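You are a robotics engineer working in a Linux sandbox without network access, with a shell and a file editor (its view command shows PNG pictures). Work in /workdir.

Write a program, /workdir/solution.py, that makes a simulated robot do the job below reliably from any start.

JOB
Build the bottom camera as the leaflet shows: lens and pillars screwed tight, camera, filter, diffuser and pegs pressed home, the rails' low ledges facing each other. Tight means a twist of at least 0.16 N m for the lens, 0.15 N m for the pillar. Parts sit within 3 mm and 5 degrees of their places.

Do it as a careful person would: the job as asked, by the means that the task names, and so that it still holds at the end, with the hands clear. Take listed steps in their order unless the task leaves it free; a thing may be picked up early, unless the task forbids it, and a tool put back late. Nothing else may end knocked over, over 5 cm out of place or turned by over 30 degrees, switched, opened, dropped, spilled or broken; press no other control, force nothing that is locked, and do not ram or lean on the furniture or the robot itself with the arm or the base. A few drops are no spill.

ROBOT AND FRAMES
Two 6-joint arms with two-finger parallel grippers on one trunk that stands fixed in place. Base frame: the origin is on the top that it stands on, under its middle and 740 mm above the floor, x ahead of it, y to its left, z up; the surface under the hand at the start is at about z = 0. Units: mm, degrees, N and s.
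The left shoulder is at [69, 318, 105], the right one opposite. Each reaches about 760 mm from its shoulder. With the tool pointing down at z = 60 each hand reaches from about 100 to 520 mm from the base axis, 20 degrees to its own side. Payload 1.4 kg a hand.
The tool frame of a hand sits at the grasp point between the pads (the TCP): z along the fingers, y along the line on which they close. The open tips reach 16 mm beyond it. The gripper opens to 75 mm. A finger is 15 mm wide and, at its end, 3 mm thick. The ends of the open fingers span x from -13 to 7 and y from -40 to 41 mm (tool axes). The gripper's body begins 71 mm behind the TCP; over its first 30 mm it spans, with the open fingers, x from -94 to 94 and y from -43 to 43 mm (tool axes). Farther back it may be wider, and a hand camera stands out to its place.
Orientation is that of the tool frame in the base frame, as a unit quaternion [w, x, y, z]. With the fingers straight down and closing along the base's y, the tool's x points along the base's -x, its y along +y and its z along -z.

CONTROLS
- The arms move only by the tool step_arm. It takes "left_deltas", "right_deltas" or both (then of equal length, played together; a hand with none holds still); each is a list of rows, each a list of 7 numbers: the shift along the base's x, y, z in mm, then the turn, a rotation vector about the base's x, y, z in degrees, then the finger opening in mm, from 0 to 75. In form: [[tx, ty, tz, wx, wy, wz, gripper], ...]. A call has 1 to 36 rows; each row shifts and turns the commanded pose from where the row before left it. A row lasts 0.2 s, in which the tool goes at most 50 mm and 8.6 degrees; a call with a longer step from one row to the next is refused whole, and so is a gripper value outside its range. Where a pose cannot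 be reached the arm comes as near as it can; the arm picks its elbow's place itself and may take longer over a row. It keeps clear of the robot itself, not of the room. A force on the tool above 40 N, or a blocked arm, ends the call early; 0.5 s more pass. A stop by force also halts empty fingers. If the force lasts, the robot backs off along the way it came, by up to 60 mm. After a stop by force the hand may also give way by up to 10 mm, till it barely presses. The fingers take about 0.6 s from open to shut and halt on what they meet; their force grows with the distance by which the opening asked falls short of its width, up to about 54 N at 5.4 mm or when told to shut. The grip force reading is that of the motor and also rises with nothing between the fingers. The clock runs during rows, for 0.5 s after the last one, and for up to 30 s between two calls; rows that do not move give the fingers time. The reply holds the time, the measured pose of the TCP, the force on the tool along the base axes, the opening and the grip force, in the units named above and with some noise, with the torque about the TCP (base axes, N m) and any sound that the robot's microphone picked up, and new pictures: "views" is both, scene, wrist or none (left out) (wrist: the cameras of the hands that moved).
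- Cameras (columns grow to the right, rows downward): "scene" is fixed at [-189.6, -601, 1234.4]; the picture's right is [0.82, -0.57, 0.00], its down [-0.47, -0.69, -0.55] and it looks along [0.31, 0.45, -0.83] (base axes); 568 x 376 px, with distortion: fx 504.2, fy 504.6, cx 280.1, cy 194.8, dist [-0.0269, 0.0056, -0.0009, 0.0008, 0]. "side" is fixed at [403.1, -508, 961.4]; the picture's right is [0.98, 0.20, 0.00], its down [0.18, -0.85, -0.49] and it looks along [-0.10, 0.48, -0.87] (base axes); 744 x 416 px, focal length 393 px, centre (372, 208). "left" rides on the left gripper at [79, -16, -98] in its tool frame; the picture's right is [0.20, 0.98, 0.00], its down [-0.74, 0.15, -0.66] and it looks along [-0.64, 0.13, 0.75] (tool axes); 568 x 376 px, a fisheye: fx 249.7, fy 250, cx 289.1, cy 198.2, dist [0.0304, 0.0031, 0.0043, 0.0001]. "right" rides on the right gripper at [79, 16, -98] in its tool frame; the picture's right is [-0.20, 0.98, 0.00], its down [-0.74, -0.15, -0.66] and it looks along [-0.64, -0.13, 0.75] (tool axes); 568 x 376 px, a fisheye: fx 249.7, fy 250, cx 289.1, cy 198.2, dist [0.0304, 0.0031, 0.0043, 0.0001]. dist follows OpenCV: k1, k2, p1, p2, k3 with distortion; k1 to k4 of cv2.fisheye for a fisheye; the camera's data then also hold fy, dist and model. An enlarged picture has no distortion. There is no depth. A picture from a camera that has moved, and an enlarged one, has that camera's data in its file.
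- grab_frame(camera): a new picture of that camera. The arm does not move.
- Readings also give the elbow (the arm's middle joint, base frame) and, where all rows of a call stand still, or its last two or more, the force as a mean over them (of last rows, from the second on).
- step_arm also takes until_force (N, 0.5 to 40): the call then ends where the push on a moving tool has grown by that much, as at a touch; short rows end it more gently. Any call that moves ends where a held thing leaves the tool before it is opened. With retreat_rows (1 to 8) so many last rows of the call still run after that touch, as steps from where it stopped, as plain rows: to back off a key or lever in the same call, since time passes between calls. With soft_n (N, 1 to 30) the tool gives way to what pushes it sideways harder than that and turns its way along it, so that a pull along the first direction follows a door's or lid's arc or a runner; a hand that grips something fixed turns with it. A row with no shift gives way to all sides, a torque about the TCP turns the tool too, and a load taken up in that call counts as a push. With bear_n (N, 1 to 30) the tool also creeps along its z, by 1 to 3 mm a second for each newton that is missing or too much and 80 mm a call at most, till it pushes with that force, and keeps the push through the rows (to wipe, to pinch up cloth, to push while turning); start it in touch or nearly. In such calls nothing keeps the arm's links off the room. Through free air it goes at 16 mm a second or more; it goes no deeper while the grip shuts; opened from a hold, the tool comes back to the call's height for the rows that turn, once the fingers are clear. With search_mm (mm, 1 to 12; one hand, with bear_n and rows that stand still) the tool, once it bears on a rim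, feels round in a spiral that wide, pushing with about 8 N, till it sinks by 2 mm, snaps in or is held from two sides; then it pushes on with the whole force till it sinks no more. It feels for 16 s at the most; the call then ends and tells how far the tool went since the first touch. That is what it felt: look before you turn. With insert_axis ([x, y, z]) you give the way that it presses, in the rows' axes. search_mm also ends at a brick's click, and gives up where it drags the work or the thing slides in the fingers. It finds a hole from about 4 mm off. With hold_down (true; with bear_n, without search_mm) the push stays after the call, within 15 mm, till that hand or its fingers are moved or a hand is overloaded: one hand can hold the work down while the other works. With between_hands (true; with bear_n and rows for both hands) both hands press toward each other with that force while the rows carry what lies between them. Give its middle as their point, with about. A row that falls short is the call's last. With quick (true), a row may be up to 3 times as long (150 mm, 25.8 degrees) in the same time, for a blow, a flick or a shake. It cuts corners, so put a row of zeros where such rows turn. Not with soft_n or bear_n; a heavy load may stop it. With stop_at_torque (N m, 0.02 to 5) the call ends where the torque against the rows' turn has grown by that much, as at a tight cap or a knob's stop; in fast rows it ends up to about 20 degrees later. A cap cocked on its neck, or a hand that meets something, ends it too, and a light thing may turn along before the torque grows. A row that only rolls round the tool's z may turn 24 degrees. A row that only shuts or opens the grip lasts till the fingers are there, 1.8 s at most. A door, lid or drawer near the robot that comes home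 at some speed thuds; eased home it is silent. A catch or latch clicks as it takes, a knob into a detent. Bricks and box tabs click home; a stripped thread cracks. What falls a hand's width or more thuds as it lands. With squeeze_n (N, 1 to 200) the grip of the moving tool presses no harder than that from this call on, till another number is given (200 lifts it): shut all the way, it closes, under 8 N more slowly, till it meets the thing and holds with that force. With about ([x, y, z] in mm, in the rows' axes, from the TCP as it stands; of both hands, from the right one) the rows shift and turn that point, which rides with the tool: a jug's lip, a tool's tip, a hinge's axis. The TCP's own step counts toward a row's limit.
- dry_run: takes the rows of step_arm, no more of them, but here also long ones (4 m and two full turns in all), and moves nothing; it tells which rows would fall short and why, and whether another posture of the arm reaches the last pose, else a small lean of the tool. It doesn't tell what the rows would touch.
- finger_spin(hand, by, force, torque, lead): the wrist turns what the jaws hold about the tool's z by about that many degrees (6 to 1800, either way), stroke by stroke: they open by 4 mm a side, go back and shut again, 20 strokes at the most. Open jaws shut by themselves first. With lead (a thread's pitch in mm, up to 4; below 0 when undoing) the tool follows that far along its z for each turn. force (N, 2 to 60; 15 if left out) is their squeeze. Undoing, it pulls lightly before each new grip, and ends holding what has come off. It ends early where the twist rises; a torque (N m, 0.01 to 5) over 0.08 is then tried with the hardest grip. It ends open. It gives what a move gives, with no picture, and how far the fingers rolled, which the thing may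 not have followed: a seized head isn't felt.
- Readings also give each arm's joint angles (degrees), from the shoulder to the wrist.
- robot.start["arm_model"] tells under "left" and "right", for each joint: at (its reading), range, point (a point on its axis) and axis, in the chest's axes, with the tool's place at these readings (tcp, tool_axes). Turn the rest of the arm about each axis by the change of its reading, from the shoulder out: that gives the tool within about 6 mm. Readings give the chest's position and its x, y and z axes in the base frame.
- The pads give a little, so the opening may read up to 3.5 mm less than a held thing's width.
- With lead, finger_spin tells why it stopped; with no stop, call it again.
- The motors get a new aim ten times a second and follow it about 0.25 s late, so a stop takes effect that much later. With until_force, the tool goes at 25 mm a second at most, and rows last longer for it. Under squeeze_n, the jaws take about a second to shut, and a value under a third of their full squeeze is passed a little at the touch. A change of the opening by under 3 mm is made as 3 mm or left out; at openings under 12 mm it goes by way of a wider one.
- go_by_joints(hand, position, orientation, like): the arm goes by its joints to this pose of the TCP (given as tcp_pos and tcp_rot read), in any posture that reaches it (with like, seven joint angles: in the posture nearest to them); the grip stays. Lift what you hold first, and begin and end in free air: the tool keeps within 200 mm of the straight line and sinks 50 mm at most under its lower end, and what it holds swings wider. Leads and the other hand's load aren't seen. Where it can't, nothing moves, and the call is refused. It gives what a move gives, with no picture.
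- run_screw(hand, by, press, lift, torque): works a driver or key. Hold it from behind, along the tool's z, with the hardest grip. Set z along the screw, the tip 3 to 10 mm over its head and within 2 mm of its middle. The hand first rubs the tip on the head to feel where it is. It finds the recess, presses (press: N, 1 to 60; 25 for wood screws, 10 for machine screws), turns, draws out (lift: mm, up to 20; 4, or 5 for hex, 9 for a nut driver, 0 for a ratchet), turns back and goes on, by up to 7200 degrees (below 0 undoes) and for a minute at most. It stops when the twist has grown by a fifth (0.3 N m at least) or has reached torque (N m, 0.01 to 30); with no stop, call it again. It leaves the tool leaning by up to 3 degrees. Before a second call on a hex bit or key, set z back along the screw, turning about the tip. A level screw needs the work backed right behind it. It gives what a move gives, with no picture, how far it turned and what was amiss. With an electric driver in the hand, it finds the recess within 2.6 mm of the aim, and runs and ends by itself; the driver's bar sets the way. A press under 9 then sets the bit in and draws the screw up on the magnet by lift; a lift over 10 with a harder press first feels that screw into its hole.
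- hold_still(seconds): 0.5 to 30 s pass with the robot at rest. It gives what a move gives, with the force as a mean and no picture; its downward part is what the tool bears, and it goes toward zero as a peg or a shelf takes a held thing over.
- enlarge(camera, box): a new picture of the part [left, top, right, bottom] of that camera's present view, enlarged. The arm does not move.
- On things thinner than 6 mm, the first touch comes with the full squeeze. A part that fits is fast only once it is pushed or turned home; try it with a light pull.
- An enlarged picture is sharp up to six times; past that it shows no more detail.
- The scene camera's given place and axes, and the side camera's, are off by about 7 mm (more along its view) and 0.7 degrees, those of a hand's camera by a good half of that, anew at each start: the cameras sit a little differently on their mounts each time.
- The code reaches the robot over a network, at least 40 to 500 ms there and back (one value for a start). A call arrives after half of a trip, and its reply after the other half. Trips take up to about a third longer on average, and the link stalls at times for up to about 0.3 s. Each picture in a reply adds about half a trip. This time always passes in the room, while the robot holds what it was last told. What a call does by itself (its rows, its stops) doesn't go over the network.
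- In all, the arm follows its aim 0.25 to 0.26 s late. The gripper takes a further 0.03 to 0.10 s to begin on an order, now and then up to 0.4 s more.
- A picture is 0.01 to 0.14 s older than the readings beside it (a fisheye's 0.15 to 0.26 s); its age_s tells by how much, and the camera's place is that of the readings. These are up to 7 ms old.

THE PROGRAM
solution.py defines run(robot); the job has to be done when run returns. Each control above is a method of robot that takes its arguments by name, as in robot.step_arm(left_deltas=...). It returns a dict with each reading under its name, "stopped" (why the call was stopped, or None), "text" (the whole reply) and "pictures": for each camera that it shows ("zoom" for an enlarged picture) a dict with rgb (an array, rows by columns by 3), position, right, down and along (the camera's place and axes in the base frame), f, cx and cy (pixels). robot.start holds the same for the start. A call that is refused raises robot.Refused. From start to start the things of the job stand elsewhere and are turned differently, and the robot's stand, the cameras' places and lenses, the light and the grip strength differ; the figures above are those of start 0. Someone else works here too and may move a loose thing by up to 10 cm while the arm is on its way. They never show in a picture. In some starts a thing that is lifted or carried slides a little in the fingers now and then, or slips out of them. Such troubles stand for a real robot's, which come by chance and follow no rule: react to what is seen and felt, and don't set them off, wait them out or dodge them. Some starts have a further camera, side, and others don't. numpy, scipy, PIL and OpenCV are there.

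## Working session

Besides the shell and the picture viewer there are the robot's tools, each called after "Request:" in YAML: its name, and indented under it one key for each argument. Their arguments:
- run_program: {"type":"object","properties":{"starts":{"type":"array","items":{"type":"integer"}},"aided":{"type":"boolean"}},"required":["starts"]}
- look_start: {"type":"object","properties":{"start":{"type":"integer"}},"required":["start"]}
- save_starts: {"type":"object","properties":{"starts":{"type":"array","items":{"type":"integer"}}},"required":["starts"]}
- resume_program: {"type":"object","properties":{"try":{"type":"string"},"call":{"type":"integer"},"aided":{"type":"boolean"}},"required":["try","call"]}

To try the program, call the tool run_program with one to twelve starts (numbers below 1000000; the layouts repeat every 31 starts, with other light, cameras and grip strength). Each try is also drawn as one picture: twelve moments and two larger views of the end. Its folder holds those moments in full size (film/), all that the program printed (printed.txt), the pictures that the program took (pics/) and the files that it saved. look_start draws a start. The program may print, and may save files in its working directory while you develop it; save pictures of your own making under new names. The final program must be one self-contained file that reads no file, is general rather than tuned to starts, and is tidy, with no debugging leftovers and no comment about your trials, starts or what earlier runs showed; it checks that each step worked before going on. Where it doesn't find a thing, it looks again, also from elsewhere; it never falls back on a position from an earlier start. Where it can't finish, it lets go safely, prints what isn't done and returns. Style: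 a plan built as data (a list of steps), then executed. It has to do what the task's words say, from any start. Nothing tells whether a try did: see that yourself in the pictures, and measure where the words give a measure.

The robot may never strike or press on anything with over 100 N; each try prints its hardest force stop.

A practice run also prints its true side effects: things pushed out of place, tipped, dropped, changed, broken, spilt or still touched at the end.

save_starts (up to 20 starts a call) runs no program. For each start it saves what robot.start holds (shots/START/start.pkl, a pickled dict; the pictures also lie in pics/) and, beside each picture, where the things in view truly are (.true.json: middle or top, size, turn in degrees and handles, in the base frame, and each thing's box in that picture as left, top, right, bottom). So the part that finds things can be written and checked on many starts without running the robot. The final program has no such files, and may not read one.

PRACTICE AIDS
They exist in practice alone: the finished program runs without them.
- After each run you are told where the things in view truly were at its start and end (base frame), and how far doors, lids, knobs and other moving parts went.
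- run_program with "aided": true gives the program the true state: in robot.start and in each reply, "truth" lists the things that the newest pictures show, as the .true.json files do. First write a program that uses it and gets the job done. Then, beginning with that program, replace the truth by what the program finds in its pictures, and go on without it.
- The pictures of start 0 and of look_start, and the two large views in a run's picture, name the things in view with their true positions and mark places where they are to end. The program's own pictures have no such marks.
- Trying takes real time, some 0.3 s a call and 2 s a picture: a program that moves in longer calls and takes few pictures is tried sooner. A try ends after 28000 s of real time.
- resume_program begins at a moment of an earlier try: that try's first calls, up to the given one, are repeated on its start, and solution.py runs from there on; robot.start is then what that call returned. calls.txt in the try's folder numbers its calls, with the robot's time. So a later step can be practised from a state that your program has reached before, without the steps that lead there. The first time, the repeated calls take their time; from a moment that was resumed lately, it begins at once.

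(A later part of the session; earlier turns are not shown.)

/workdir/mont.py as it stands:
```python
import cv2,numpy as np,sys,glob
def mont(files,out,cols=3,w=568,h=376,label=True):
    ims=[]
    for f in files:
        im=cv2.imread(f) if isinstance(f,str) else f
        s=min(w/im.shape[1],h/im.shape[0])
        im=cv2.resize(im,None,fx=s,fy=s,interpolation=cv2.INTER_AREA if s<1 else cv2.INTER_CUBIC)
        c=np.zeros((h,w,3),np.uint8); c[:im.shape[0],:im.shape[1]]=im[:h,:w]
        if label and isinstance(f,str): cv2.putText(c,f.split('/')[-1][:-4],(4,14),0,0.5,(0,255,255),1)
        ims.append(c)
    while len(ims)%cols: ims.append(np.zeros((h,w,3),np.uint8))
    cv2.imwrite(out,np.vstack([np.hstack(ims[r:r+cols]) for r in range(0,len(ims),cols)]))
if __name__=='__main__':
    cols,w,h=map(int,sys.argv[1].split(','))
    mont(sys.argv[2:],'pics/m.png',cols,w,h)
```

View /workdir/pics/m.png

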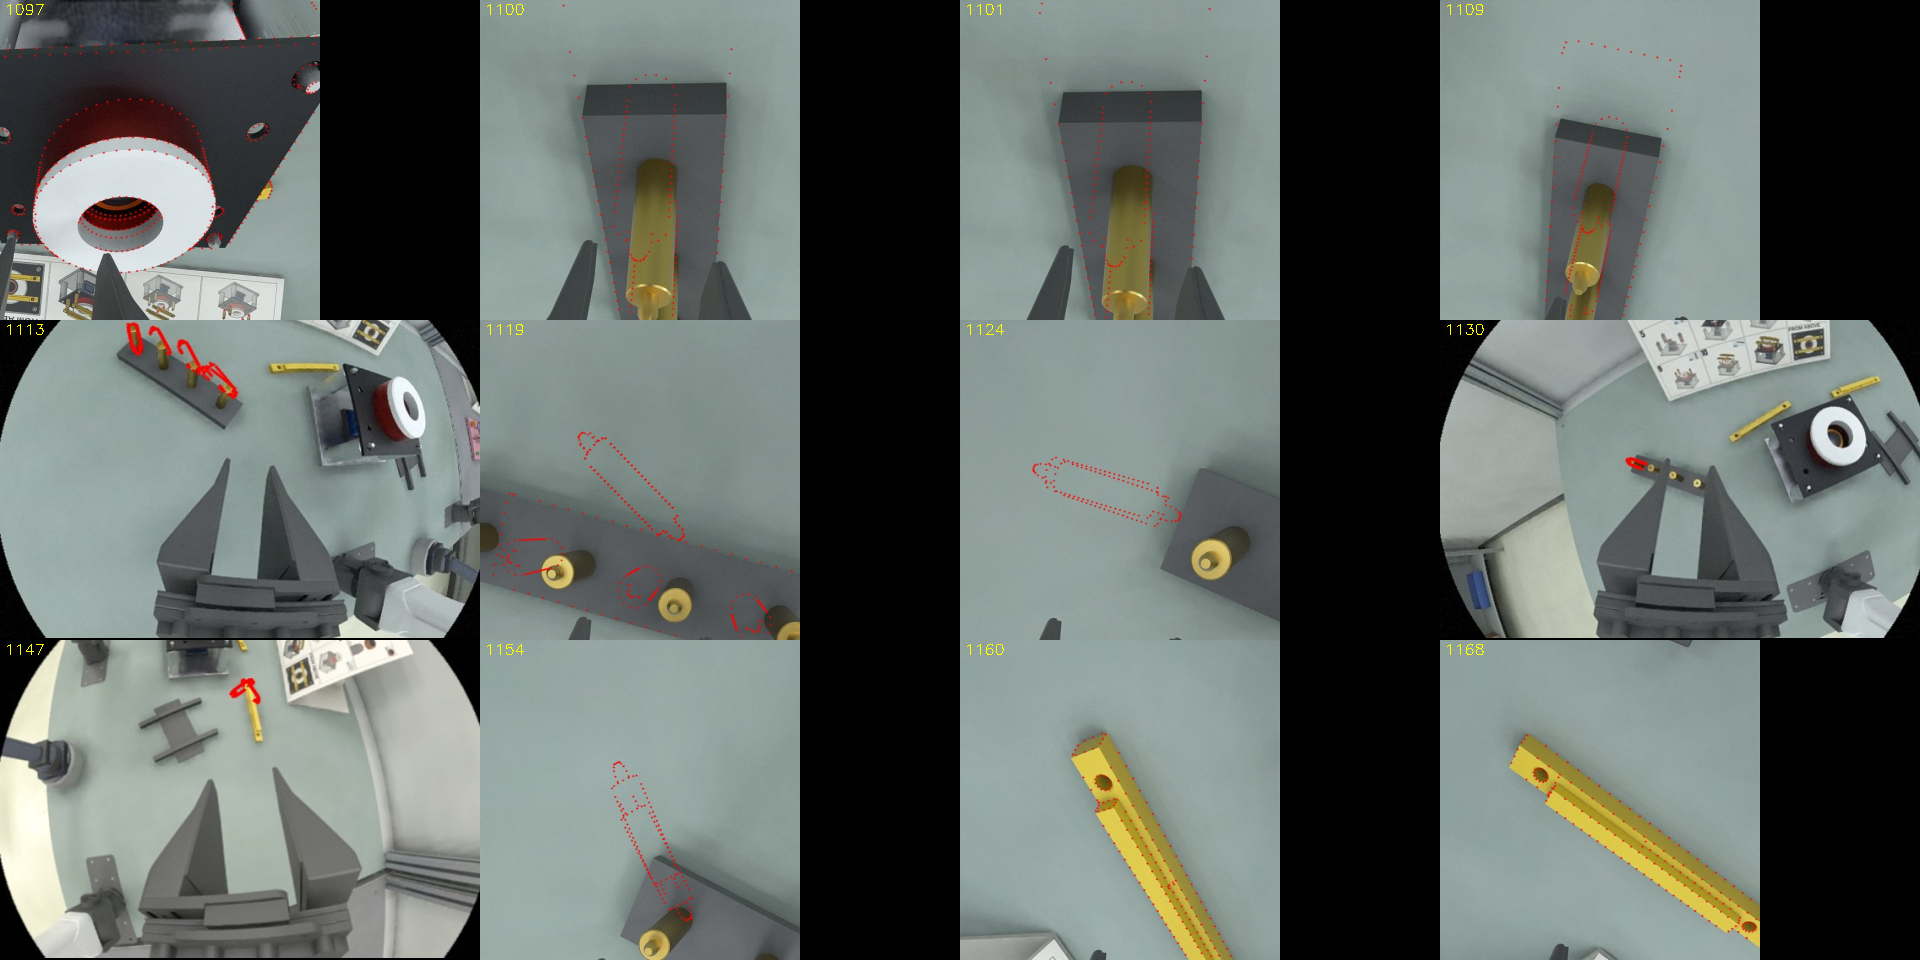

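```bash
cd /workdir; awk '/STEP 15 /,0' runs/035_start7/log.txt | cut -c1-190 | grep -v "obs [a-z ]* OK" | head -80; grep -l "left the tool" runs/*/texts.txt; grep -h "left the tool" runs/*/texts.txt | cut -c1-260
```

```text
[1112 2648] STEP 15 rail cpu 533 MB 115
[1112 2648] ROUTE rail [('left', 46, array([349., 115., 149.,  -0.,   0.,   3.]))] 13.4
[1116 2663]      obs rail BAD q0.30 v0.8 s8 [-18.83   4.14   0.73   0.06   0.25  -0.61] 1.23s
[1117 2663]       miss [ 2.19  8.62  7.77  0.22 -1.98  0.3 ] sag [0. 0. 0. 0. 0. 0.]
[1117 2663] TROUBLE the place is out of reach
[1124 2675] RENEW [ 0.11  0.03 -2.58  1.91  0.03  0.03]
[1127 2678] ROUTE rail [('left', 14, array([349., 115., 149.,  -0.,   0.,   3.]))] 9.1
[1129 2686] RENEW [ 0.03  1.59 -2.06  1.16  0.45 -0.13]
[1132 2688]       miss [ 0.19  6.43 14.39  0.62 -0.45  0.16] sag [0. 0. 0. 0. 0. 0.]
[1134 2691]       miss [ -0.62   1.71 -10.09   0.98   0.74   0.15] sag [-0.12  0.41  0.95 -0.36 -0.42 -0.09]
[1136 2694]       miss [ 0.43 -2.25 -2.32  0.11  0.21 -0.09] sag [-0.06  0.61  0.83 -0.28 -0.39 -0.06]
[1136 2694]       miss [ 1.61  9.83 24.47  0.11  0.21 -0.09] sag [-0.06  0.61  0.83 -0.28 -0.39 -0.06]
[1138 2698]       miss [-6.03  0.97 -1.17 -0.24  1.7   0.46] sag [-0.11  0.25  1.61 -0.03  0.03  0.16]
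[1140 2701]       miss [-0.43 -2.5  -0.6   0.13  0.3  -0.06] sag [-0.01  0.39  1.42  0.19  0.09  0.29]
[1142 2704]       miss [-2.39  0.19 -0.73  0.25  0.59 -0.03] sag [-0.03  0.32  1.57  0.49  0.14  0.24]
[1143 2707]    TEXT step_arm stops so far: 1, the hardest at 40 N | stopped in row 6 (left hand): the force on the tool passed its limit at 40 N (the readings are from after the stop); the c
[1143 2707] TROUBLE the arm was stopped: stopped in row 6 (left hand): the force on the tool passed its limit at 40 N (the readings are from after the stop); the commanded pose is now the me
[1144 2708]    TEXT step_arm stops so far: 1, the hardest at 40 N
[1145 2710]    TEXT step_arm stops so far: 1, the hardest at 40 N
[1146 2711]    TEXT step_arm stops so far: 1, the hardest at 40 N
[1147 2714]    TEXT step_arm stops so far: 1, the hardest at 40 N
[1148 2715]    TEXT go_by_joints stops so far: 1, the hardest at 40 N
[1149 2716]    TEXT go_by_joints stops so far: 1, the hardest at 40 N
[1150 2720]    TEXT step_arm stops so far: 1, the hardest at 40 N
[1151 2720]      obs pillar BAD q0.50 v0.3 s1 [-0.16 -0.55  0.01 -0.2   0.08  0.04] 0.22s
[1151 2720] ROUTE rail [('left', 14, array([349., 115., 149.,  -0.,  -0.,   3.]))] 11.2
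[1152 2723]    TEXT step_arm stops so far: 1, the hardest at 40 N
[1153 2727]    TEXT step_arm stops so far: 1, the hardest at 40 N
[1154 2727]       miss [ 0.82  6.67 11.08  0.49 -0.64  0.09] sag [0. 0. 0. 0. 0. 0.]
[1155 2730]    TEXT step_arm stops so far: 1, the hardest at 40 N
[1156 2730]       miss [ -1.53   1.02 -10.92   0.88   0.92   0.08] sag [-0.13  0.73  0.51 -0.07 -0.36  0.01]
[1157 2733]    TEXT step_arm stops so far: 1, the hardest at 40 N
[1158 2733]       miss [ 1.03 -1.48  0.21  0.24 -0.43 -0.11] sag [-0.12  0.54  0.84 -0.29 -0.43 -0.02]
[1158 2733]       miss [ 2.27 10.62 26.98  0.24 -0.43 -0.11] sag [-0.12  0.54  0.84 -0.29 -0.43 -0.02]
[1159 2737]    TEXT step_arm stops so far: 1, the hardest at 40 N
[1160 2737]       miss [-6.56 -0.87 -1.13 -0.23  1.79  0.  ] sag [-0.09  0.38  1.24  0.25  0.01  0.03]
[1161 2740]    TEXT step_arm stops so far: 2, the hardest at 40 N | stopped in row 6 (left hand): the force on the tool passed its limit at 40 N (the readings are from after the stop); the c
[1161 2740] TROUBLE the arm was stopped: stopped in row 6 (left hand): the force on the tool passed its limit at 40 N (the readings are from after the stop); the commanded pose is now the me
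[1162 2741]    TEXT step_arm stops so far: 2, the hardest at 40 N
[1163 2742]    TEXT step_arm stops so far: 2, the hardest at 40 N
[1164 2744]    TEXT step_arm stops so far: 2, the hardest at 40 N
[1165 2746]    TEXT step_arm stops so far: 2, the hardest at 40 N
[1166 2747]    TEXT go_by_joints stops so far: 2, the hardest at 40 N
[1167 2748]    TEXT go_by_joints stops so far: 2, the hardest at 40 N
[1168 2753]    TEXT step_arm stops so far: 2, the hardest at 40 N
[1169 2753] ROUTE rail [('left', 14, array([349., 115., 149.,  -0.,  -0.,   3.]))] 13.3
[1170 2756]    TEXT step_arm stops so far: 2, the hardest at 40 N
[1171 2762]    TEXT step_arm stops so far: 2, the hardest at 40 N
[1171 2762] RENEW [-0.52  1.12 -2.44  1.19 -0.14 -0.34]
[1172 2763]    TEXT go_by_joints stops so far: 2, the hardest at 40 N
[1173 2765]    TEXT step_arm stops so far: 2, the hardest at 40 N
[1174 2765]       miss [ 0.75  4.5  15.92  0.06 -0.54 -0.08] sag [0. 0. 0. 0. 0. 0.]
[1175 2768]    TEXT step_arm stops so far: 2, the hardest at 40 N
[1176 2768]       miss [ -1.47   2.45 -11.33   0.99   1.25   0.07] sag [-0.13  0.87  0.19  0.35 -0.3  -0.06]
[1177 2771]    TEXT step_arm stops so far: 2, the hardest at 40 N
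[1178 2771]       miss [ 3.17 -0.19 -0.25  0.1  -0.41  0.32] sag [-0.19  0.76  0.42 -0.03 -0.35  0.11]
[1178 2771]       miss [ 4.41 11.92 26.51  0.1  -0.41  0.32] sag [-0.19  0.76  0.42 -0.03 -0.35  0.11]
[1179 2775]    TEXT step_arm stops so far: 2, the hardest at 40 N
[1180 2775]       miss [-6.13 -1.68 -1.01 -0.33  1.58 -0.11] sag [-0.1   0.61  0.85  0.42  0.09  0.13]
[1181 2778]    TEXT step_arm stops so far: 3, the hardest at 40 N | stopped in row 6 (left hand): the force on the tool passed its limit at 40 N (the readings are from after the stop); the c
[1181 2778] TROUBLE the arm was stopped: stopped in row 6 (left hand): the force on the tool passed its limit at 40 N (the readings are from after the stop); the commanded pose is now the me
[1182 2779]    TEXT step_arm stops so far: 3, the hardest at 40 N
[1183 2781]    TEXT step_arm stops so far: 3, the hardest at 40 N
[1184 2782]    TEXT step_arm stops so far: 3, the hardest at 40 N
[1185 2785]    TEXT step_arm stops so far: 3, the hardest at 40 N
[1186 2786]    TEXT go_by_joints stops so far: 3, the hardest at 40 N
[1187 2787]    TEXT go_by_joints stops so far: 3, the hardest at 40 N
[1188 2789]    TEXT step_arm stops so far: 3, the hardest at 40 N
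[1189 2789] ROUTE rail [('left', 14, array([349., 115., 149.,  -0.,  -0.,   3.]))] 15.3
[1190 2793]    TEXT step_arm stops so far: 3, the hardest at 40 N
[1191 2794]    TEXT step_arm stops so far: 3, the hardest at 40 N
[1192 2794]       miss [ 1.43  4.05  9.73  0.57 -0.62  0.04] sag [0. 0. 0. 0. 0. 0.]
[1193 2798]    TEXT step_arm stops so far: 3, the hardest at 40 N
[1194 2798]       miss [-2.28  1.6  -9.9   0.93  1.18  0.19] sag [-0.16  0.59  0.63  0.04 -0.31  0.04]
[1195 2801]    TEXT step_arm stops so far: 3, the hardest at 40 N
[1196 2801]       miss [ 1.68 -1.99 -1.13 -0.01 -0.35 -0.21] sag [-0.18  0.62  0.73 -0.13 -0.24 -0.06]
[1196 2801]       miss [ 2.94 10.13 25.62 -0.01 -0.35 -0.21] sag [-0.18  0.62  0.73 -0.13 -0.24 -0.06]
[1197 2805]    TEXT step_arm stops so far: 3, the hardest at 40 N
[1198 2805]       miss [-3.68 -2.53 -0.2  -0.19  0.81 -0.08] sag [-0.08  0.45  1.06  0.17 -0.    0.09]
[1199 2808]    TEXT step_arm stops so far: 3, the hardest at 40 N
runs/025_start0/texts.txt
runs/027_start0/texts.txt
runs/031_start1/texts.txt
runs/031_start3/texts.txt
runs/035_start1/texts.txt
472 step_arm {'left_deltas': (33, [-96.1, -404.4, 15.2, 68.4, -124.4, -165.4])} ['stopped in row 7 (left hand): the held thing left the tool; the commanded pose is now the measured one'] ('l', [-23.4, -20.6, 0.0, 140.5, 35.3, 57.7, 96.9], [-2.8, -0.8, -1.1], [
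308 step_arm {'left_deltas': (6, [2.9, 0.3, 33.7, -0.3, -0.6, -0.0])} ['stopped in row 6 (left hand): the held thing left the tool; the commanded pose is now the measured one'] ('l', [-32.2, 26.0, 0.0, 100.0, 70.2, 66.4, 64.9], [-0.6, 0.0, -1.9], [0.03, 0.02, 
812 step_arm {'left_deltas': (4, [-1.4, 1.4, -27.0, 0.8, 1.0, -13.9])} ['stopped in row 4 (left hand): the held thing left the tool; the commanded pose is now the measured one'] ('l', [20.2, 1.7, 0.0, 101.1, 76.4, 88.7, 2.9], [0.6, 1.2, 2.1], [0.06, 0.02, 0.09
1897 step_arm {'left_deltas': (28, [147.8, -60.8, 27.2, 73.2, -61.9, -50.8])} ['heard: thud', 'stopped in row 26 (left hand): the held thing left the tool; the commanded pose is now the measured one'] ('l', [8.2, -27.1, 0.0, 154.8, -12.1, 102.8, 9.1], [0.2, 1.
384 step_arm {'left_deltas': (6, [-0.2, 0.1, 34.2, -0.5, -0.2, -0.2])} ['stopped in row 6 (left hand): the held thing left the tool; the commanded pose is now the measured one'] ('l', [72.6, 25.4, 0.0, 77.8, 73.9, 90.9, 23.7], [0.4, 0.2, 0.0], [-0.04, 0.03, 0.
1037 step_arm {'right_deltas': (25, [-130.4, 430.1, 98.5, -32.1, -17.2, 64.3])} ['stopped in row 5 (right hand): the held thing left the tool; the commanded pose is now the measured one'] ('r', [9.1, -12.9, 0.0, 121.8, 28.7, 87.4, -5.1], [-0.8, -0.7, -2.0], [0
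```

```bash
cd /workdir; awk '$1>=1112 && $1<=1146' runs/035_start7/texts.txt | grep -v "enlarge\|grab_frame" | cut -c1-300; python mont.py 4,480,400 $(ls runs/035_start7/ov/11{1[5-9],[2-8][0-9]}.jpg 2>/dev/null | awk 'NR%2==1' | head -12)
```

```text
1113 step_arm {'left_deltas': (3, [0.0, 0.0, 0.0, -0.0, -0.0, -0.0]), 'squeeze_n': 200} [] ('l', [40.5, 15.6, 0.0, 67.6, 84.6, 100.6, 43.1], [-2.2, 4.3, -3.1], [-0.05, 0.01, -0.03], 27.2)
1114 step_arm {'left_deltas': (36, [198.5, -2.1, 38.1, 29.3, -69.7, -71.1])} [] ('l', [19.7, 24.7, 0.0, 60.3, 55.5, 56.3, -80.6], [-6.4, 0.4, -5.5], [-0.03, -0.07, 0.05], 27.2)
1115 step_arm {'left_deltas': (8, [-8.4, 11.2, -188.0, 8.7, 35.0, -0.6])} [] ('l', [17.5, 60.8, 0.0, 31.0, 86.6, 52.8, -83.0], [3.2, -0.7, 1.1], [0.08, 0.05, 0.05], 27.2)
1118 step_arm {'left_deltas': (3, [4.3, 7.1, -15.3, 2.2, 0.2, 0.1])} [] ('l', [17.5, 61.0, 0.0, 31.2, 85.7, 52.9, -83.0], [-0.7, 1.3, 1.8], [-0.03, 0.09, 0.07], 27.2)
1119 step_arm {'left_deltas': (3, [0.0, 0.0, 0.0, -0.0, -0.0, -0.0]), 'squeeze_n': 200} [] ('l', [17.4, 61.1, 0.0, 31.0, 85.8, 52.9, -83.0], [-1.0, -0.8, 2.4], [0.0, 0.07, 0.02], 27.2)
1120 step_arm {'left_deltas': (3, [0.0, 0.0, 0.0, -0.0, -0.0, -0.0]), 'squeeze_n': 200} [] ('l', [17.4, 61.2, 0.0, 31.0, 85.8, 52.9, -83.0], [-0.9, -0.3, 0.6], [-0.04, 0.04, 0.0], 27.2)
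1121 step_arm {'left_deltas': (3, [-0.9, -1.8, 10.3, -1.5, -0.4, 0.0])} [] ('l', [17.4, 61.3, 0.0, 30.8, 85.9, 52.8, -83.0], [0.5, -0.7, 0.8], [0.0, 0.04, 0.0], 27.2)
1122 go_by_joints {'hand': 'left', 'position': [518.9, 87.5, 49.89999999999992], 'orientation': [0.18589685585955862, 0.7315940778989081, 0.6026656133511497, -0.25885637455712723]} [] ('l', [17.5, 61.0, 0.0, 31.4, 85.6, 52.8, -82.9], [1.9, -0.1, 0.0], [0.01, 0.02, 0.05], 27.2)
1123 go_by_joints {'hand': 'right', 'position': [207.79999999999998, -556.3, 184.6], 'orientation': [0.2970502057275106, 0.47007945014117825, 0.8131374318399528, -0.17202907537081416]} [] ('r', [-60.2, -21.3, 0.0, 114.9, 45.8, 89.7, -0.3], [-0.4, 1.8, -2.1], [-0.03, -0.03, 0.01], 37.8)
1124 step_arm {'left_deltas': (7, [-29.9, 94.1, 110.3, 20.0, -18.0, -0.4])} [] ('l', [16.4, 31.9, 0.0, 58.1, 80.1, 76.3, -87.4], [-2.3, -0.1, -4.1], [-0.07, -0.02, 0.03], 27.2)
1125 go_by_joints {'hand': 'left', 'position': [487.79999999999995, 177.80000000000004, 146.40000000000018], 'orientation': [0.13898895081759755, 0.7849375999411085, 0.6019521467064296, -0.046996263945518514]} [] ('l', [16.4, 31.9, 0.0, 59.4, 80.4, 76.3, -87.5], [-3.8, 1.5, -2.6], [-0.01, 0.03, -0.0
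1126 step_arm {'left_deltas': (3, [-0.9, -0.7, 14.7, -0.2, -0.7, -0.1])} [] ('l', [16.4, 32.1, 0.0, 55.1, 82.3, 76.3, -87.5], [-3.1, 0.7, -3.3], [-0.02, -0.04, 0.02], 27.2)
1128 step_arm {'left_deltas': (3, [0.0, 0.0, 0.0, 0.0, -0.0, 0.0]), 'squeeze_n': 200} [] ('l', [16.4, 32.1, 0.0, 55.1, 82.4, 76.3, -87.5], [-3.1, 0.7, -2.3], [-0.02, -0.05, 0.0], 32.1)
1129 step_arm {'left_deltas': (23, [28.4, -49.1, -108.9, -15.9, 13.9, -13.1])} [] ('l', [12.9, 49.7, 0.0, 50.7, 77.7, 52.5, -88.9], [-2.9, -0.6, -0.8], [0.07, -0.04, 0.05], 32.1)
1130 go_by_joints {'hand': 'left', 'position': [513.1999999999999, 128.2, 57.599999999999994], 'orientation': [0.21000745539700236, 0.7380262003951794, 0.5930210526210586, -0.24400866246127875]} [] ('l', [13.0, 49.6, 0.0, 50.9, 77.5, 52.6, -88.9], [-1.6, 0.1, 0.1], [0.02, 0.0, 0.0], 32.1)
1131 step_arm {'left_deltas': (3, [0.9, -3.4, -5.4, -0.8, 1.2, -0.6])} [] ('l', [13.0, 51.2, 0.0, 48.2, 79.3, 52.5, -88.9], [-6.9, 1.8, -1.7], [0.09, -0.05, 0.05], 32.1)
1133 step_arm {'left_deltas': (8, [3.4, -3.6, -5.5, -0.3, -1.2, 0.3])} [] ('l', [13.5, 52.6, 0.0, 51.0, 76.0, 52.5, -88.3], [7.8, -0.9, 0.0], [0.13, 0.08, 0.05], 32.1)
1135 step_arm {'left_deltas': (8, [1.0, -2.1, 7.6, -0.6, -0.8, -0.1])} [] ('l', [13.7, 52.5, 0.0, 49.8, 76.8, 51.8, -88.2], [5.8, -1.8, -0.6], [0.11, 0.06, 0.04], 32.1)
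1137 step_arm {'left_deltas': (10, [-2.4, -14.4, -27.2, 1.3, 0.2, 0.2])} [] ('l', [14.9, 51.8, 0.0, 57.0, 70.1, 51.2, -86.1], [-0.1, 1.5, -0.4], [-0.04, 0.09, -0.07], 32.1)
1139 step_arm {'left_deltas': (7, [3.1, -1.9, 0.4, 0.2, -1.0, -0.2])} [] ('l', [15.4, 52.5, 0.0, 55.4, 69.9, 51.9, -86.3], [0.7, 0.7, -1.3], [-0.04, 0.02, 0.01], 32.1)
1141 step_arm {'left_deltas': (7, [0.7, 0.6, 0.2, 0.0, -0.2, -0.0])} [] ('l', [15.1, 52.2, 0.0, 56.0, 70.1, 51.9, -86.5], [-0.4, 1.0, -1.0], [-0.04, 0.06, -0.05], 32.1)
1143 step_arm {'left_deltas': (7, [1.6, -0.7, 0.3, -0.1, -0.3, 0.0])} ['stops so far: 1, the hardest at 40 N', 'stopped in row 6 (left hand): the force on the tool passed its limit at 40 N (the readings are from after the stop); the commanded pose is now the measured one'] ('l', [14.6, 54.2, 0.0, 50
1144 step_arm {'left_deltas': (1, [3.3, 1.2, -1.2, 1.8, -1.2, -0.0])} ['stops so far: 1, the hardest at 40 N'] ('l', [14.8, 54.0, 0.0, 50.8, 73.8, 51.0, -89.2], [-1.4, 0.6, 1.2], [-0.06, 0.03, 0.0], 32.1)
1145 step_arm {'left_deltas': (3, [0.0, 0.0, 0.0, 0.0, 0.0, 0.0]), 'squeeze_n': 200} ['stops so far: 1, the hardest at 40 N'] ('l', [14.8, 53.9, 0.0, 51.3, 73.2, 51.1, -89.2], [2.9, -0.2, 1.5], [-0.09, 0.08, -0.01], 27.2)
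1146 step_arm {'left_deltas': (3, [0.0, 0.0, 0.0, 0.0, 0.0, 0.0]), 'squeeze_n': 200} ['stops so far: 1, the hardest at 40 N'] ('l', [14.8, 53.9, 0.0, 51.3, 73.2, 51.1, -89.2], [3.4, 0.1, 0.9], [-0.05, 0.09, 0.0], 27.2)
```

View /workdir/pics/m.png

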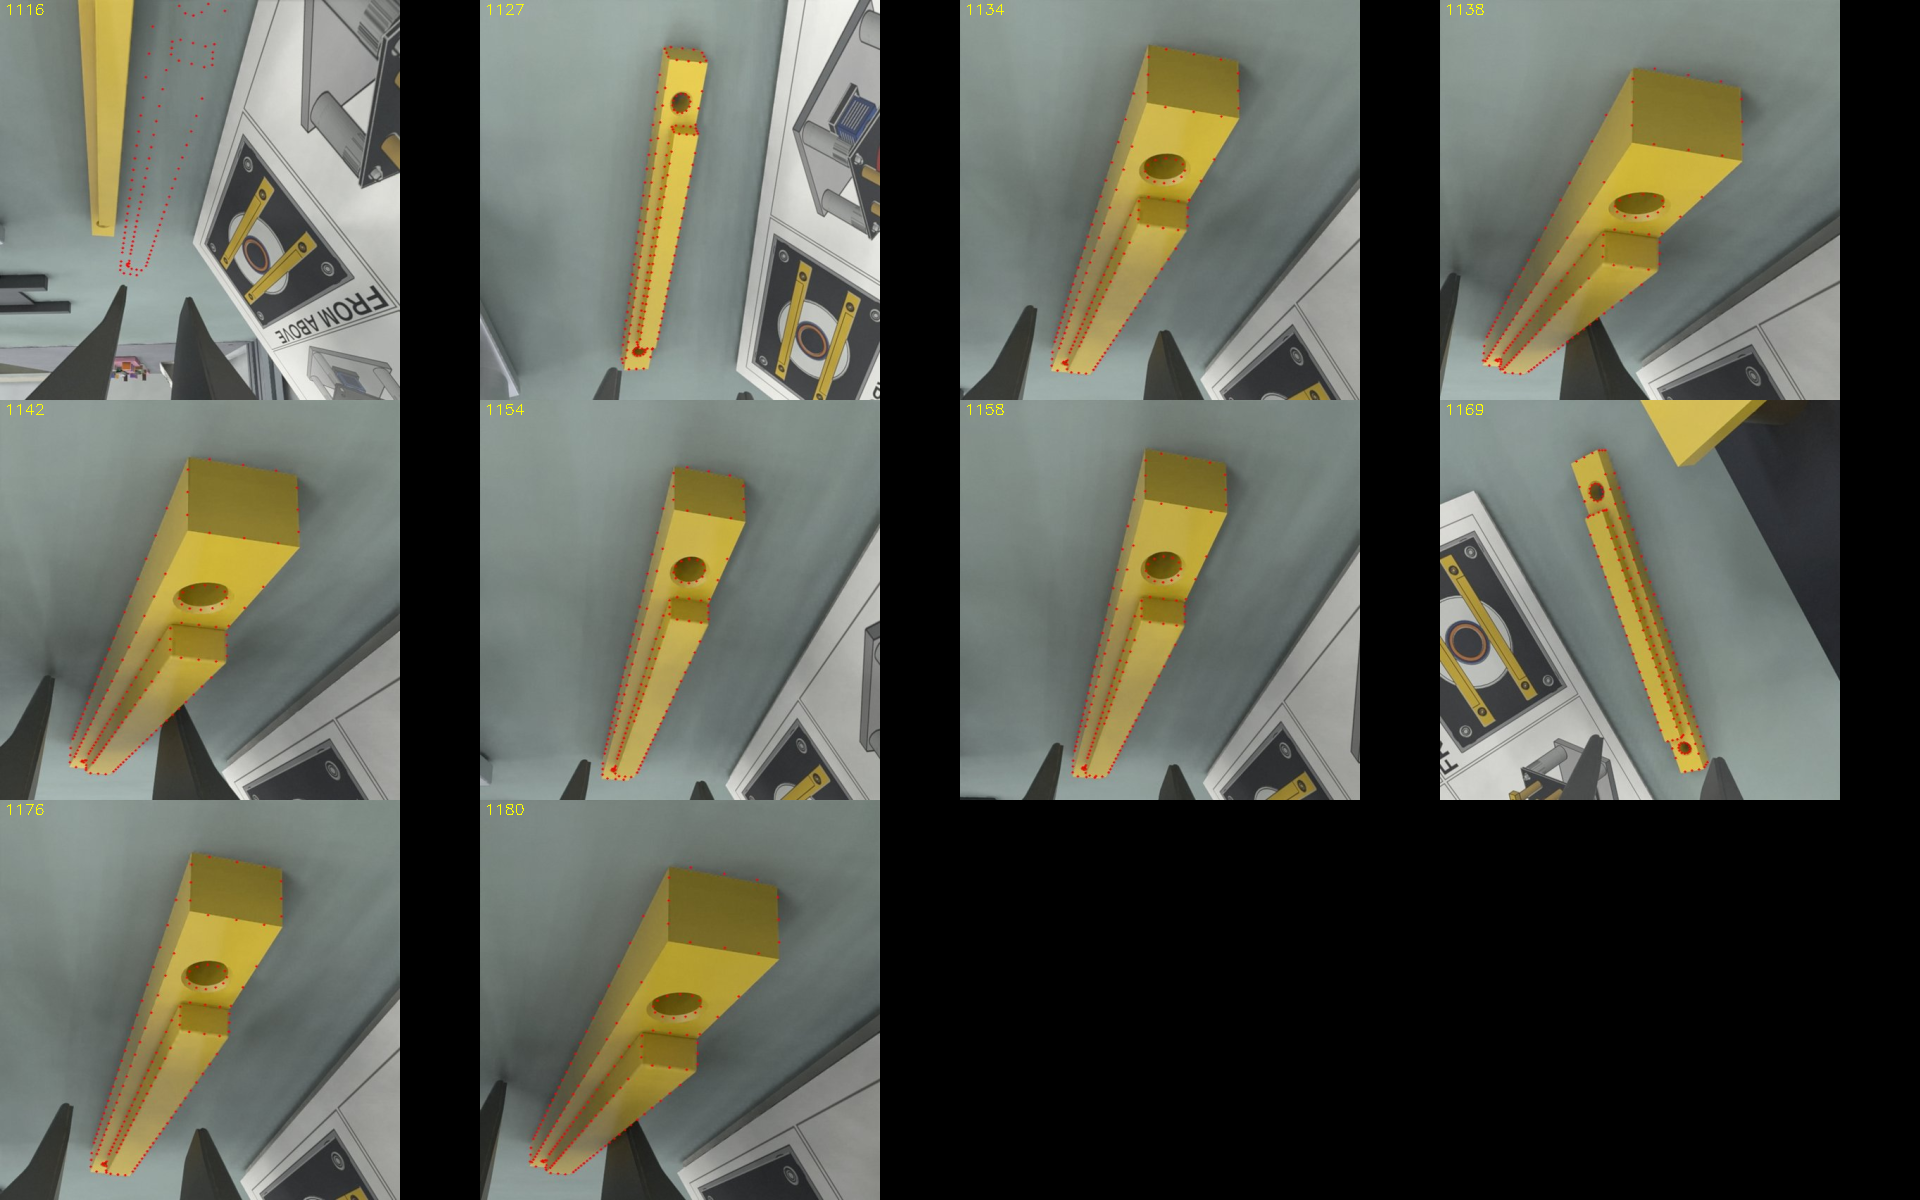

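```bash
cd /workdir/dev; cat t11.py t2.py; python t11.py 9 1 2>&1 | tail -40; awk '/STEP 3 /,0' ../runs/035_start9/log.txt | cut -c1-190 | grep -v "obs [a-z ]* OK\|miss" | head -20
```

```text
from t2 import *
s=int(sys.argv[1]); cell=world(s); done=[]
for step in PLAN[:3+int(sys.argv[2])]:
    sup=part(cell,step.on.name); p=[p for p in cell.parts if p.kind is step.kind and p not in done][0]; done.append(p); p.reset(step.place,resting(1,1),sup)
print(p.pose[:3,3],[a.linkage.foot for a in cell.arms])
for h in cell.arms:
    for g in p.kind.grasps[7:]:
        A=h.solve(p.pose@STROKE_TURNS[:48]@g.tool); L=h.linkage
        room=np.nan_to_num(np.minimum(A-L.low,L.high-A).min(1),nan=-99); own=L.own_gap(np.nan_to_num(A)); gap=np.minimum(*h.gaps(np.nan_to_num(A),cell.obstacles(h,[p],alone=True),39))
        print(h.side,round(float(180-lean(g.tool))),''.join('J' if r<5 else 'o' if o<5 else 'g' if q<3 else '.' for r,o,q in zip(room,own,gap)),own.round().astype(int)[::4])
from sv import *
import time
class FR:
    Refused=KeyError
    def p(s,*a): pass
def world(s):
    d=pickle.load(open(f'/workdir/shots/{s}/start.pkl','rb')); R=FR(); R.start=d; cell=Cell(R); T=alltruth(s); B=cell.bench; B.find_top(Scan(cell))
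    for t in T:
        K=KINDS[t['name']]; P=truepose(t)
        cell.add(K,P,resting(1,1))
    B.leaflet=B.pose@pose((-200,0,0)); cell.wary=False; B.bare=B.is_on(B.GRID)
    return cell
if __name__=='__main__':
  for s in map(int,sys.argv[1:]):
    cell=world(s); done=[]; out=[]; t0=time.process_time()
    for step in PLAN:
        sup=part(cell,step.on.name); c=[p for p in cell.parts if p.kind is step.kind and p not in done]
        if not c: continue
        p=min(c,key=lambda part: min(hold_costs(arm, part.kind, part.pose, cell.obstacles(arm, [part], alone=True)).min() for arm in cell.arms))
        done.append(p)
        try: legs=route(cell,p,sup.pose@step.place,step.leeway); o='%d:%.0f'%(len(legs),route.cost)
        except Trouble: 
            ob={a:cell.obstacles(a,[p],alone=True) for a in cell.arms}
            o='FAIL(%s%s)'%tuple('+-'[not any(np.isfinite(hold_costs(a,p.kind,T,ob[a],k)[[bool(m) or g.mounts for g in p.kind.grasps]]).any() for a in cell.arms for k in K)] for T,m,K in ((p.pose,1,p.kind.skews),(sup.pose@step.place,0,step.leeway)))
        p.reset(step.place,resting(1,1),sup)
        if step.thread: o+='a%d'%(7.5*max([len(a) for h in cell.arms for g in p.kind.grasps if g.mounts for a in arcs(cell,h,p,g)],default=0))
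        out.append(step.kind.name[:3]+o)
    print(s,round(time.process_time()-t0),*out,flush=True)
[ 166.07 -263.74   14.  ] [array([ 59.9, 299.9,   0. ]), array([  59.9, -300.1,    0. ])]
left 40 JJJJJJJJJJJJJJJJJJJJJJJJJJJJgggg.....gg...JJJJJJ [152 152 152 152 152 152 152 148 140 139 146 152]
left 40 JJgJJJJJJJJJJJJJJJJgJJJJJJJJJJJJJJJJJJJJJJJJJJJJ [152 136 119 117 131 152 133 106 101 102 103 124]
left 48 JJJJJJJJJJJJJJJJJJJJJJJJJJJggggg.....ggggg.JJJJJ [152 152 152 152 152 152 152 144 133 132 141 152]
left 48 JJgJJJJJJJJJJJJJJJJgJJJJJJJJJJJJJJJJJJJJJJJJJJJJ [152 134 115 113 129 152 122 102 101 102 101 114]
left 55 JJJJJJJJJJJJJJJJJJJJJJJJJJgggggg.....ggggggJJJJJ [152 152 152 152 152 152 152 141 128 126 137 152]
left 55 JJgJJJJJJJJJJJJJJJJgJJJJJJJJJJJJJJJJJJJJJJJJJJJJ [152 133 112 110 127 152 113  99 102 103  99 106]
left 62 JJJJJJJJJJJJJJJJJJJJJJJJJJgggggg.....gggggggJJJJ [152 152 152 152 152 152 152 138 123 121 134 152]
left 62 JJgJJJJJJJJJJJJJJJJgJJJJJJJJJJJJJJJJJJJJJJJJJJJJ [152 132 110 108 126 152 103  98 102 103  99  99]
left 75 JJJJJJJJJJJJJJJJJJJJJJJJJJggggggggggggggggggJJJJ [152 152 152 152 152 152 152 134 116 113 129 152]
left 75 JJJJJJJJJJJJJJJJJJJJJJJJJJJJJJJJJJJJJJJJJJJJJJJJ [128 131 109 106 125 152  91  99 103 104 100  93]
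left 90 JJJJJJJJJJJJJJJJJJJJJJJJJJggggggggggggggggggJJJJ [152 152 152 152 152 152 152 132 110 108 126 155]
left 90 JJJJJJJJJJJJJJJJJJJJJJJJJJJJJJJJJJJJJJJJJJJJJJJJ [ 81 132 110 108 126 155  90  97 102 103  98  92]
left 105 JJJJJJJJJJJJJJJJJJJJJJJJJJJJJJJJJJJJJJJJJJJJJJJJ [152 152 152 152 152 152 152 131 109 106 125 152]
left 105 JJJJJJJJJJJJJJJJJJJJJJJJJJJJJJJJJJJJJJJJJJJJJJJJ [152 125 109 109 120 152 118 101 101 102 100 110]
left 120 JJJJJJJJJJJJJJJJJJJJJJJJJJJJJJJJJJJJJJJJJJJJJJJJ [152 152 152 152 152 152 152 132 111 108 126 152]
left 120 JJJJJJJJJJJJJJJJJJJJJJJJJJJJJJJJJJJJJJJJJJJJJJJJ [152 115  85  84 103 152 152 110 101 102 106 138]
right 40 JJJJJJJJJJJJJJoooooooooooooooJJJJJJJJJJJJJJJJJJJ [  4 -14  -7 -25 -21 -49 -25 -26 -18 -11 -10  12]
right 40 JJJoooooooo..gggJJJJJJJJJJJJ....oooooooooJJJJJJJ [-21 -41 -16   8   6  10   8   7   3 -23 -41 -26]
right 48 JJJJJJJJJJJJJJJJJJJooJJoJJJJJJJJJJJJJJJJJJJJJJJJ [  9 -10 -11 -26 -26 -27 -20 -30 -18 -13  -5  17]
right 48 Joooooooooo..JJJJJJJJJJJJJJJJJ...oooooooooJJJJJJ [-28 -33 -16   7   7  12  10   7   6 -24 -35 -51]
right 55 JJJJJJJJJJJJJJJJJJJJJJJJJJJJJJJJJJJJJJJJJJJJJJJJ [ 13  -7 -14 -26 -28 -20 -18 -33 -16 -14  -2  21]
right 55 ooooooooooooJJJJJJJJJJJJJJJJJJJJooooooooooooJJJo [-42 -30 -19   4   8  14  11   7   3 -23 -27 -54]
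right 62 JJJJJJJJJJJJJJJJJJJJJJJJJJJJJJJJJJJJJJJJJJJJJJJJ [ 16  -5 -17 -25 -29 -19 -13 -34 -18 -14   2  24]
right 62 oooooooooooJJJJJJJJJJJJJJJJJJJJJJooooooooooooJJo [-47 -31 -22   2   8  14  12   7   0 -21 -32 -44]
right 75 JJJJJJJJJJJJJJJJJJJJJJJJJJJJJJJJJJJJJJJJJJJJJJJJ [ 19  -1 -20 -26 -28 -23 -16 -32 -26 -14   6  26]
right 75 oooooooooJJJJJJJJJJJJJJJJJJJJJJJJJJooooooooooJJo [-48 -36 -23  -1   8  15  13   6  -5 -23 -48 -38]
right 90 JJJJJJJJJJJJJJJJJJJJJJJJJJJJJJJJJJJJJJJJJJJJJJJJ [ 17   1 -20 -38 -32 -23 -23 -36 -34 -13   8  22]
right 90 ooooooooJJJJJJJJJJJJJJJJJJJJJJJJJJJJoooooooooJJo [-60 -50 -23  -3   8  14  12   5  -8 -32 -52 -51]
right 105 JJJJJJJJJJJJJJJJJJJJJJJJJJJJJJJJJJJJJJJJJJJJJJJJ [  9   2 -19 -43 -39 -23 -23 -46 -35 -11   3  14]
right 105 ooooooJJJJJJJJJJJJJJJJJJJJJJJJJJJJJJJJoooooooJJo [-60 -49 -23  -3  -2   7   2  -2  -8 -31 -57 -54]
right 120 JJJJJJJJJJJJJJJJJJJJJJJJJJJJJJJJJJJJJJJJJJJJJJJJ [ -1  -5 -16 -40 -59 -24 -39 -54 -32  -9  -5   4]
right 120 ooJJJJJJJJJJJJJJJJJJJJJJJJJJJJJJJJJJJJJJJJoooooo [-45 -36 -17  -5 -14  -6 -10 -13  -5 -23 -41 -44]
[299 875] STEP 3 pillar cpu 248 MB 118
[299 875] ROUTE pillar [('left', 11, array([207., -29.,   0.,   0.,   0., 113.])), ('right', 0, array([ 163., -266.,   14.,    0.,    0.,  178.]))] 12.4
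[316 924]      obs plate BAD q0.55 v0.6 s1 [-0.09 -1.09 -1.19  0.04  0.07  0.02] 0.04s
[316 924]      obs camera BAD q0.57 v0.6 s0 [ 0.04 -0.47 -0.11  0.   -0.01  0.08] 0.03s
[318 928]      obs base BAD q0.50 v0.5 s4 [-1.14 -0.41  1.12 -0.03  0.06 -0.14] 0.06s
[318 928]      obs plate BAD q0.51 v0.5 s3 [-2.32 -0.43  0.98 -0.52 -0.16 -0.2 ] 0.06s
[318 928]      obs rail BAD q0.47 v0.7 s3 [-0.47 -1.99  0.89  0.01 -0.07 -0.29] 0.05s
[318 928]      obs camera BAD q0.54 v0.7 s2 [-0.57  0.33  1.07 -0.02  0.05 -0.06] 0.06s
[322 937]      obs plate BAD q0.58 v0.4 s1 [ 0.48 -0.53 -0.91  0.23 -0.25  0.03] 0.06s
[322 937]      obs camera BAD q0.54 v0.4 s1 [-0.02 -0.47 -0.09 -0.04  0.05  0.08] 0.05s
[338 980]      obs lens BAD q0.52 v0.5 s1 [-0.08 -0.11  0.06 -0.11 -0.42  0.02] 0.06s
[347 996]    REL hover [-0.58  0.73 17.8   0.05 -0.05  0.17] pillar [167, -262, 78] yaw 15 tilt 0 z [31, 124]
[350 1001]    REL down [-0.53 -0.39  5.02 -0.14  0.08  0.19] pillar [166, -263, 66] yaw 15 tilt 0 z [19, 112]
[352 1006] TROUBLE the pillar can't be turned
[361 1027]      obs plate BAD q0.57 v0.8 s1 [ 1.01  0.6  -1.05  0.29 -0.02  0.36] 0.61s
[372 1061] TROUBLE the pillar can't be turned
[392 1115] TROUBLE the pillar can't be turned
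[401 1136]      obs plate BAD q0.50 v0.8 s1 [ 0.55 -0.   -0.32  0.41  0.02  0.19] 0.09s
[416 1177] TROUBLE the pillar can't be turned
[425 1198]      obs plate BAD q0.58 v0.8 s1 [-0.25  0.99  0.55  0.17 -0.12  0.08] 0.08s
```

```bash
cd /workdir; for s in 1 2 3 5 7 11; do echo == $s; awk '/STEP/{printf "\n%s: ",$5} /STROKE/{printf "%s/%s ",$4,$5} /TROUBLE/{printf "TR "}' runs/035_start$s/log.txt | grep "/" | cut -c1-420; done
```

```text
== 1
lens: 32/0.06 32/0.09 32/0.07 32/0.05 32/0.05 32/0.27 8/0.36 
pillar: 13/0.08 13/0.02 13/0.09 13/0.07 13/0.06 13/0.08 13/0.08 TR 8/0.09 8/0.04 8/0.06 8/0.09 8/0.07 8/0.07 8/0.09 8/0.05 8/0.05 8/0.03 8/0.09 8/0.04 8/0.31 8/0.33 
pillar: 32/0.1 32/0.05 32/0.03 32/0.07 32/0.05 32/0.28 8/0.43 
pillar: 31/0.05 31/0.1 31/0.04 31/0.03 31/0.06 31/0.07 8/0.32 
pillar: 24/0.07 24/0.04 24/0.1 24/0.07 24/0.09 24/0.08 24/0.08 24/0.28 8/0.33 
== 2
lens: 33/0.12 33/0.11 33/0.06 33/0.09 33/0.07 29/0.17 8/0.49 
pillar: 31/0.07 31/0.11 31/0.04 31/0.04 31/0.09 31/0.04 8/0.29 8/0.24 8/0.29 8/0.33 
pillar: 32/0.08 32/0.04 32/0.09 32/0.06 32/0.05 32/0.32 
pillar: 32/0.02 32/0.08 32/0.06 32/0.06 32/0.04 32/0.33 
pillar: 31/0.07 31/0.06 31/0.08 31/0.05 31/0.06 31/0.09 8/0.36 
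== 3
lens: TR 32/0.02 32/0.05 32/0.08 32/0.09 32/0.06 32/0.09 8/0.39 
pillar: TR 31/0.08 31/0.06 31/0.03 31/0.08 31/0.07 31/0.03 8/0.41 
pillar: 33/0.07 33/0.02 33/0.1 33/0.08 33/0.06 29/0.39 
pillar: 32/0.08 32/0.07 32/0.05 32/0.1 32/0.05 32/0.36 
== 5
lens: 31/0.07 31/0.08 31/0.09 31/0.07 31/0.11 31/0.09 8/0.23 8/0.14 8/0.19 8/0.36 
pillar: 31/0.06 31/0.08 31/0.09 31/0.1 31/0.09 31/0.1 8/0.38 
pillar: TR 24/0.07 24/0.05 24/0.09 24/0.08 24/0.08 24/0.06 24/0.09 24/0.29 8/0.22 8/0.22 8/0.24 8/0.33 
pillar: 31/0.09 31/0.09 31/0.07 31/0.06 31/0.1 31/0.09 8/0.36 
pillar: 31/0.1 31/0.07 31/0.06 31/0.09 31/0.06 31/0.08 8/0.26 8/0.23 8/0.28 8/0.31 
== 7
lens: 29/0.07 29/0.1 29/0.12 29/0.08 29/0.08 29/0.1 20/0.17 8/0.37 
pillar: 27/0.07 27/0.08 27/0.12 27/0.04 27/0.07 27/0.08 27/0.14 8/0.39 
pillar: 18/0.06 18/0.05 18/0.05 18/0.05 18/0.09 18/0.09 18/0.05 18/0.11 18/0.08 18/0.08 14/0.41 
pillar: 31/0.05 31/0.08 31/0.06 31/0.07 31/0.08 31/0.08 8/0.42 
pillar: 31/0.08 31/0.08 31/0.07 31/0.06 31/0.06 31/0.04 8/0.39 
== 11
lens: 30/0.1 30/0.06 30/0.08 30/0.1 30/0.09 30/0.08 14/0.21 TR 31/0.12 31/0.04 31/0.07 31/0.13 31/0.12 31/0.07 8/0.18 8/0.54 
pillar: 31/0.08 31/0.09 31/0.09 31/0.07 31/0.06 31/0.07 8/0.45 
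pillar: 32/0.11 32/0.09 32/0.05 32/0.05 32/0.06 32/0.29 8/0.37 
pillar: 31/0.06 31/0.06 31/0.05 31/0.02 31/0.07 31/0.06 8/0.28 8/0.34 
pillar: 26/0.09 26/0.07 26/0.06 26/0.07 26/0.07 26/0.06 26/0.08 12/0.42 
```

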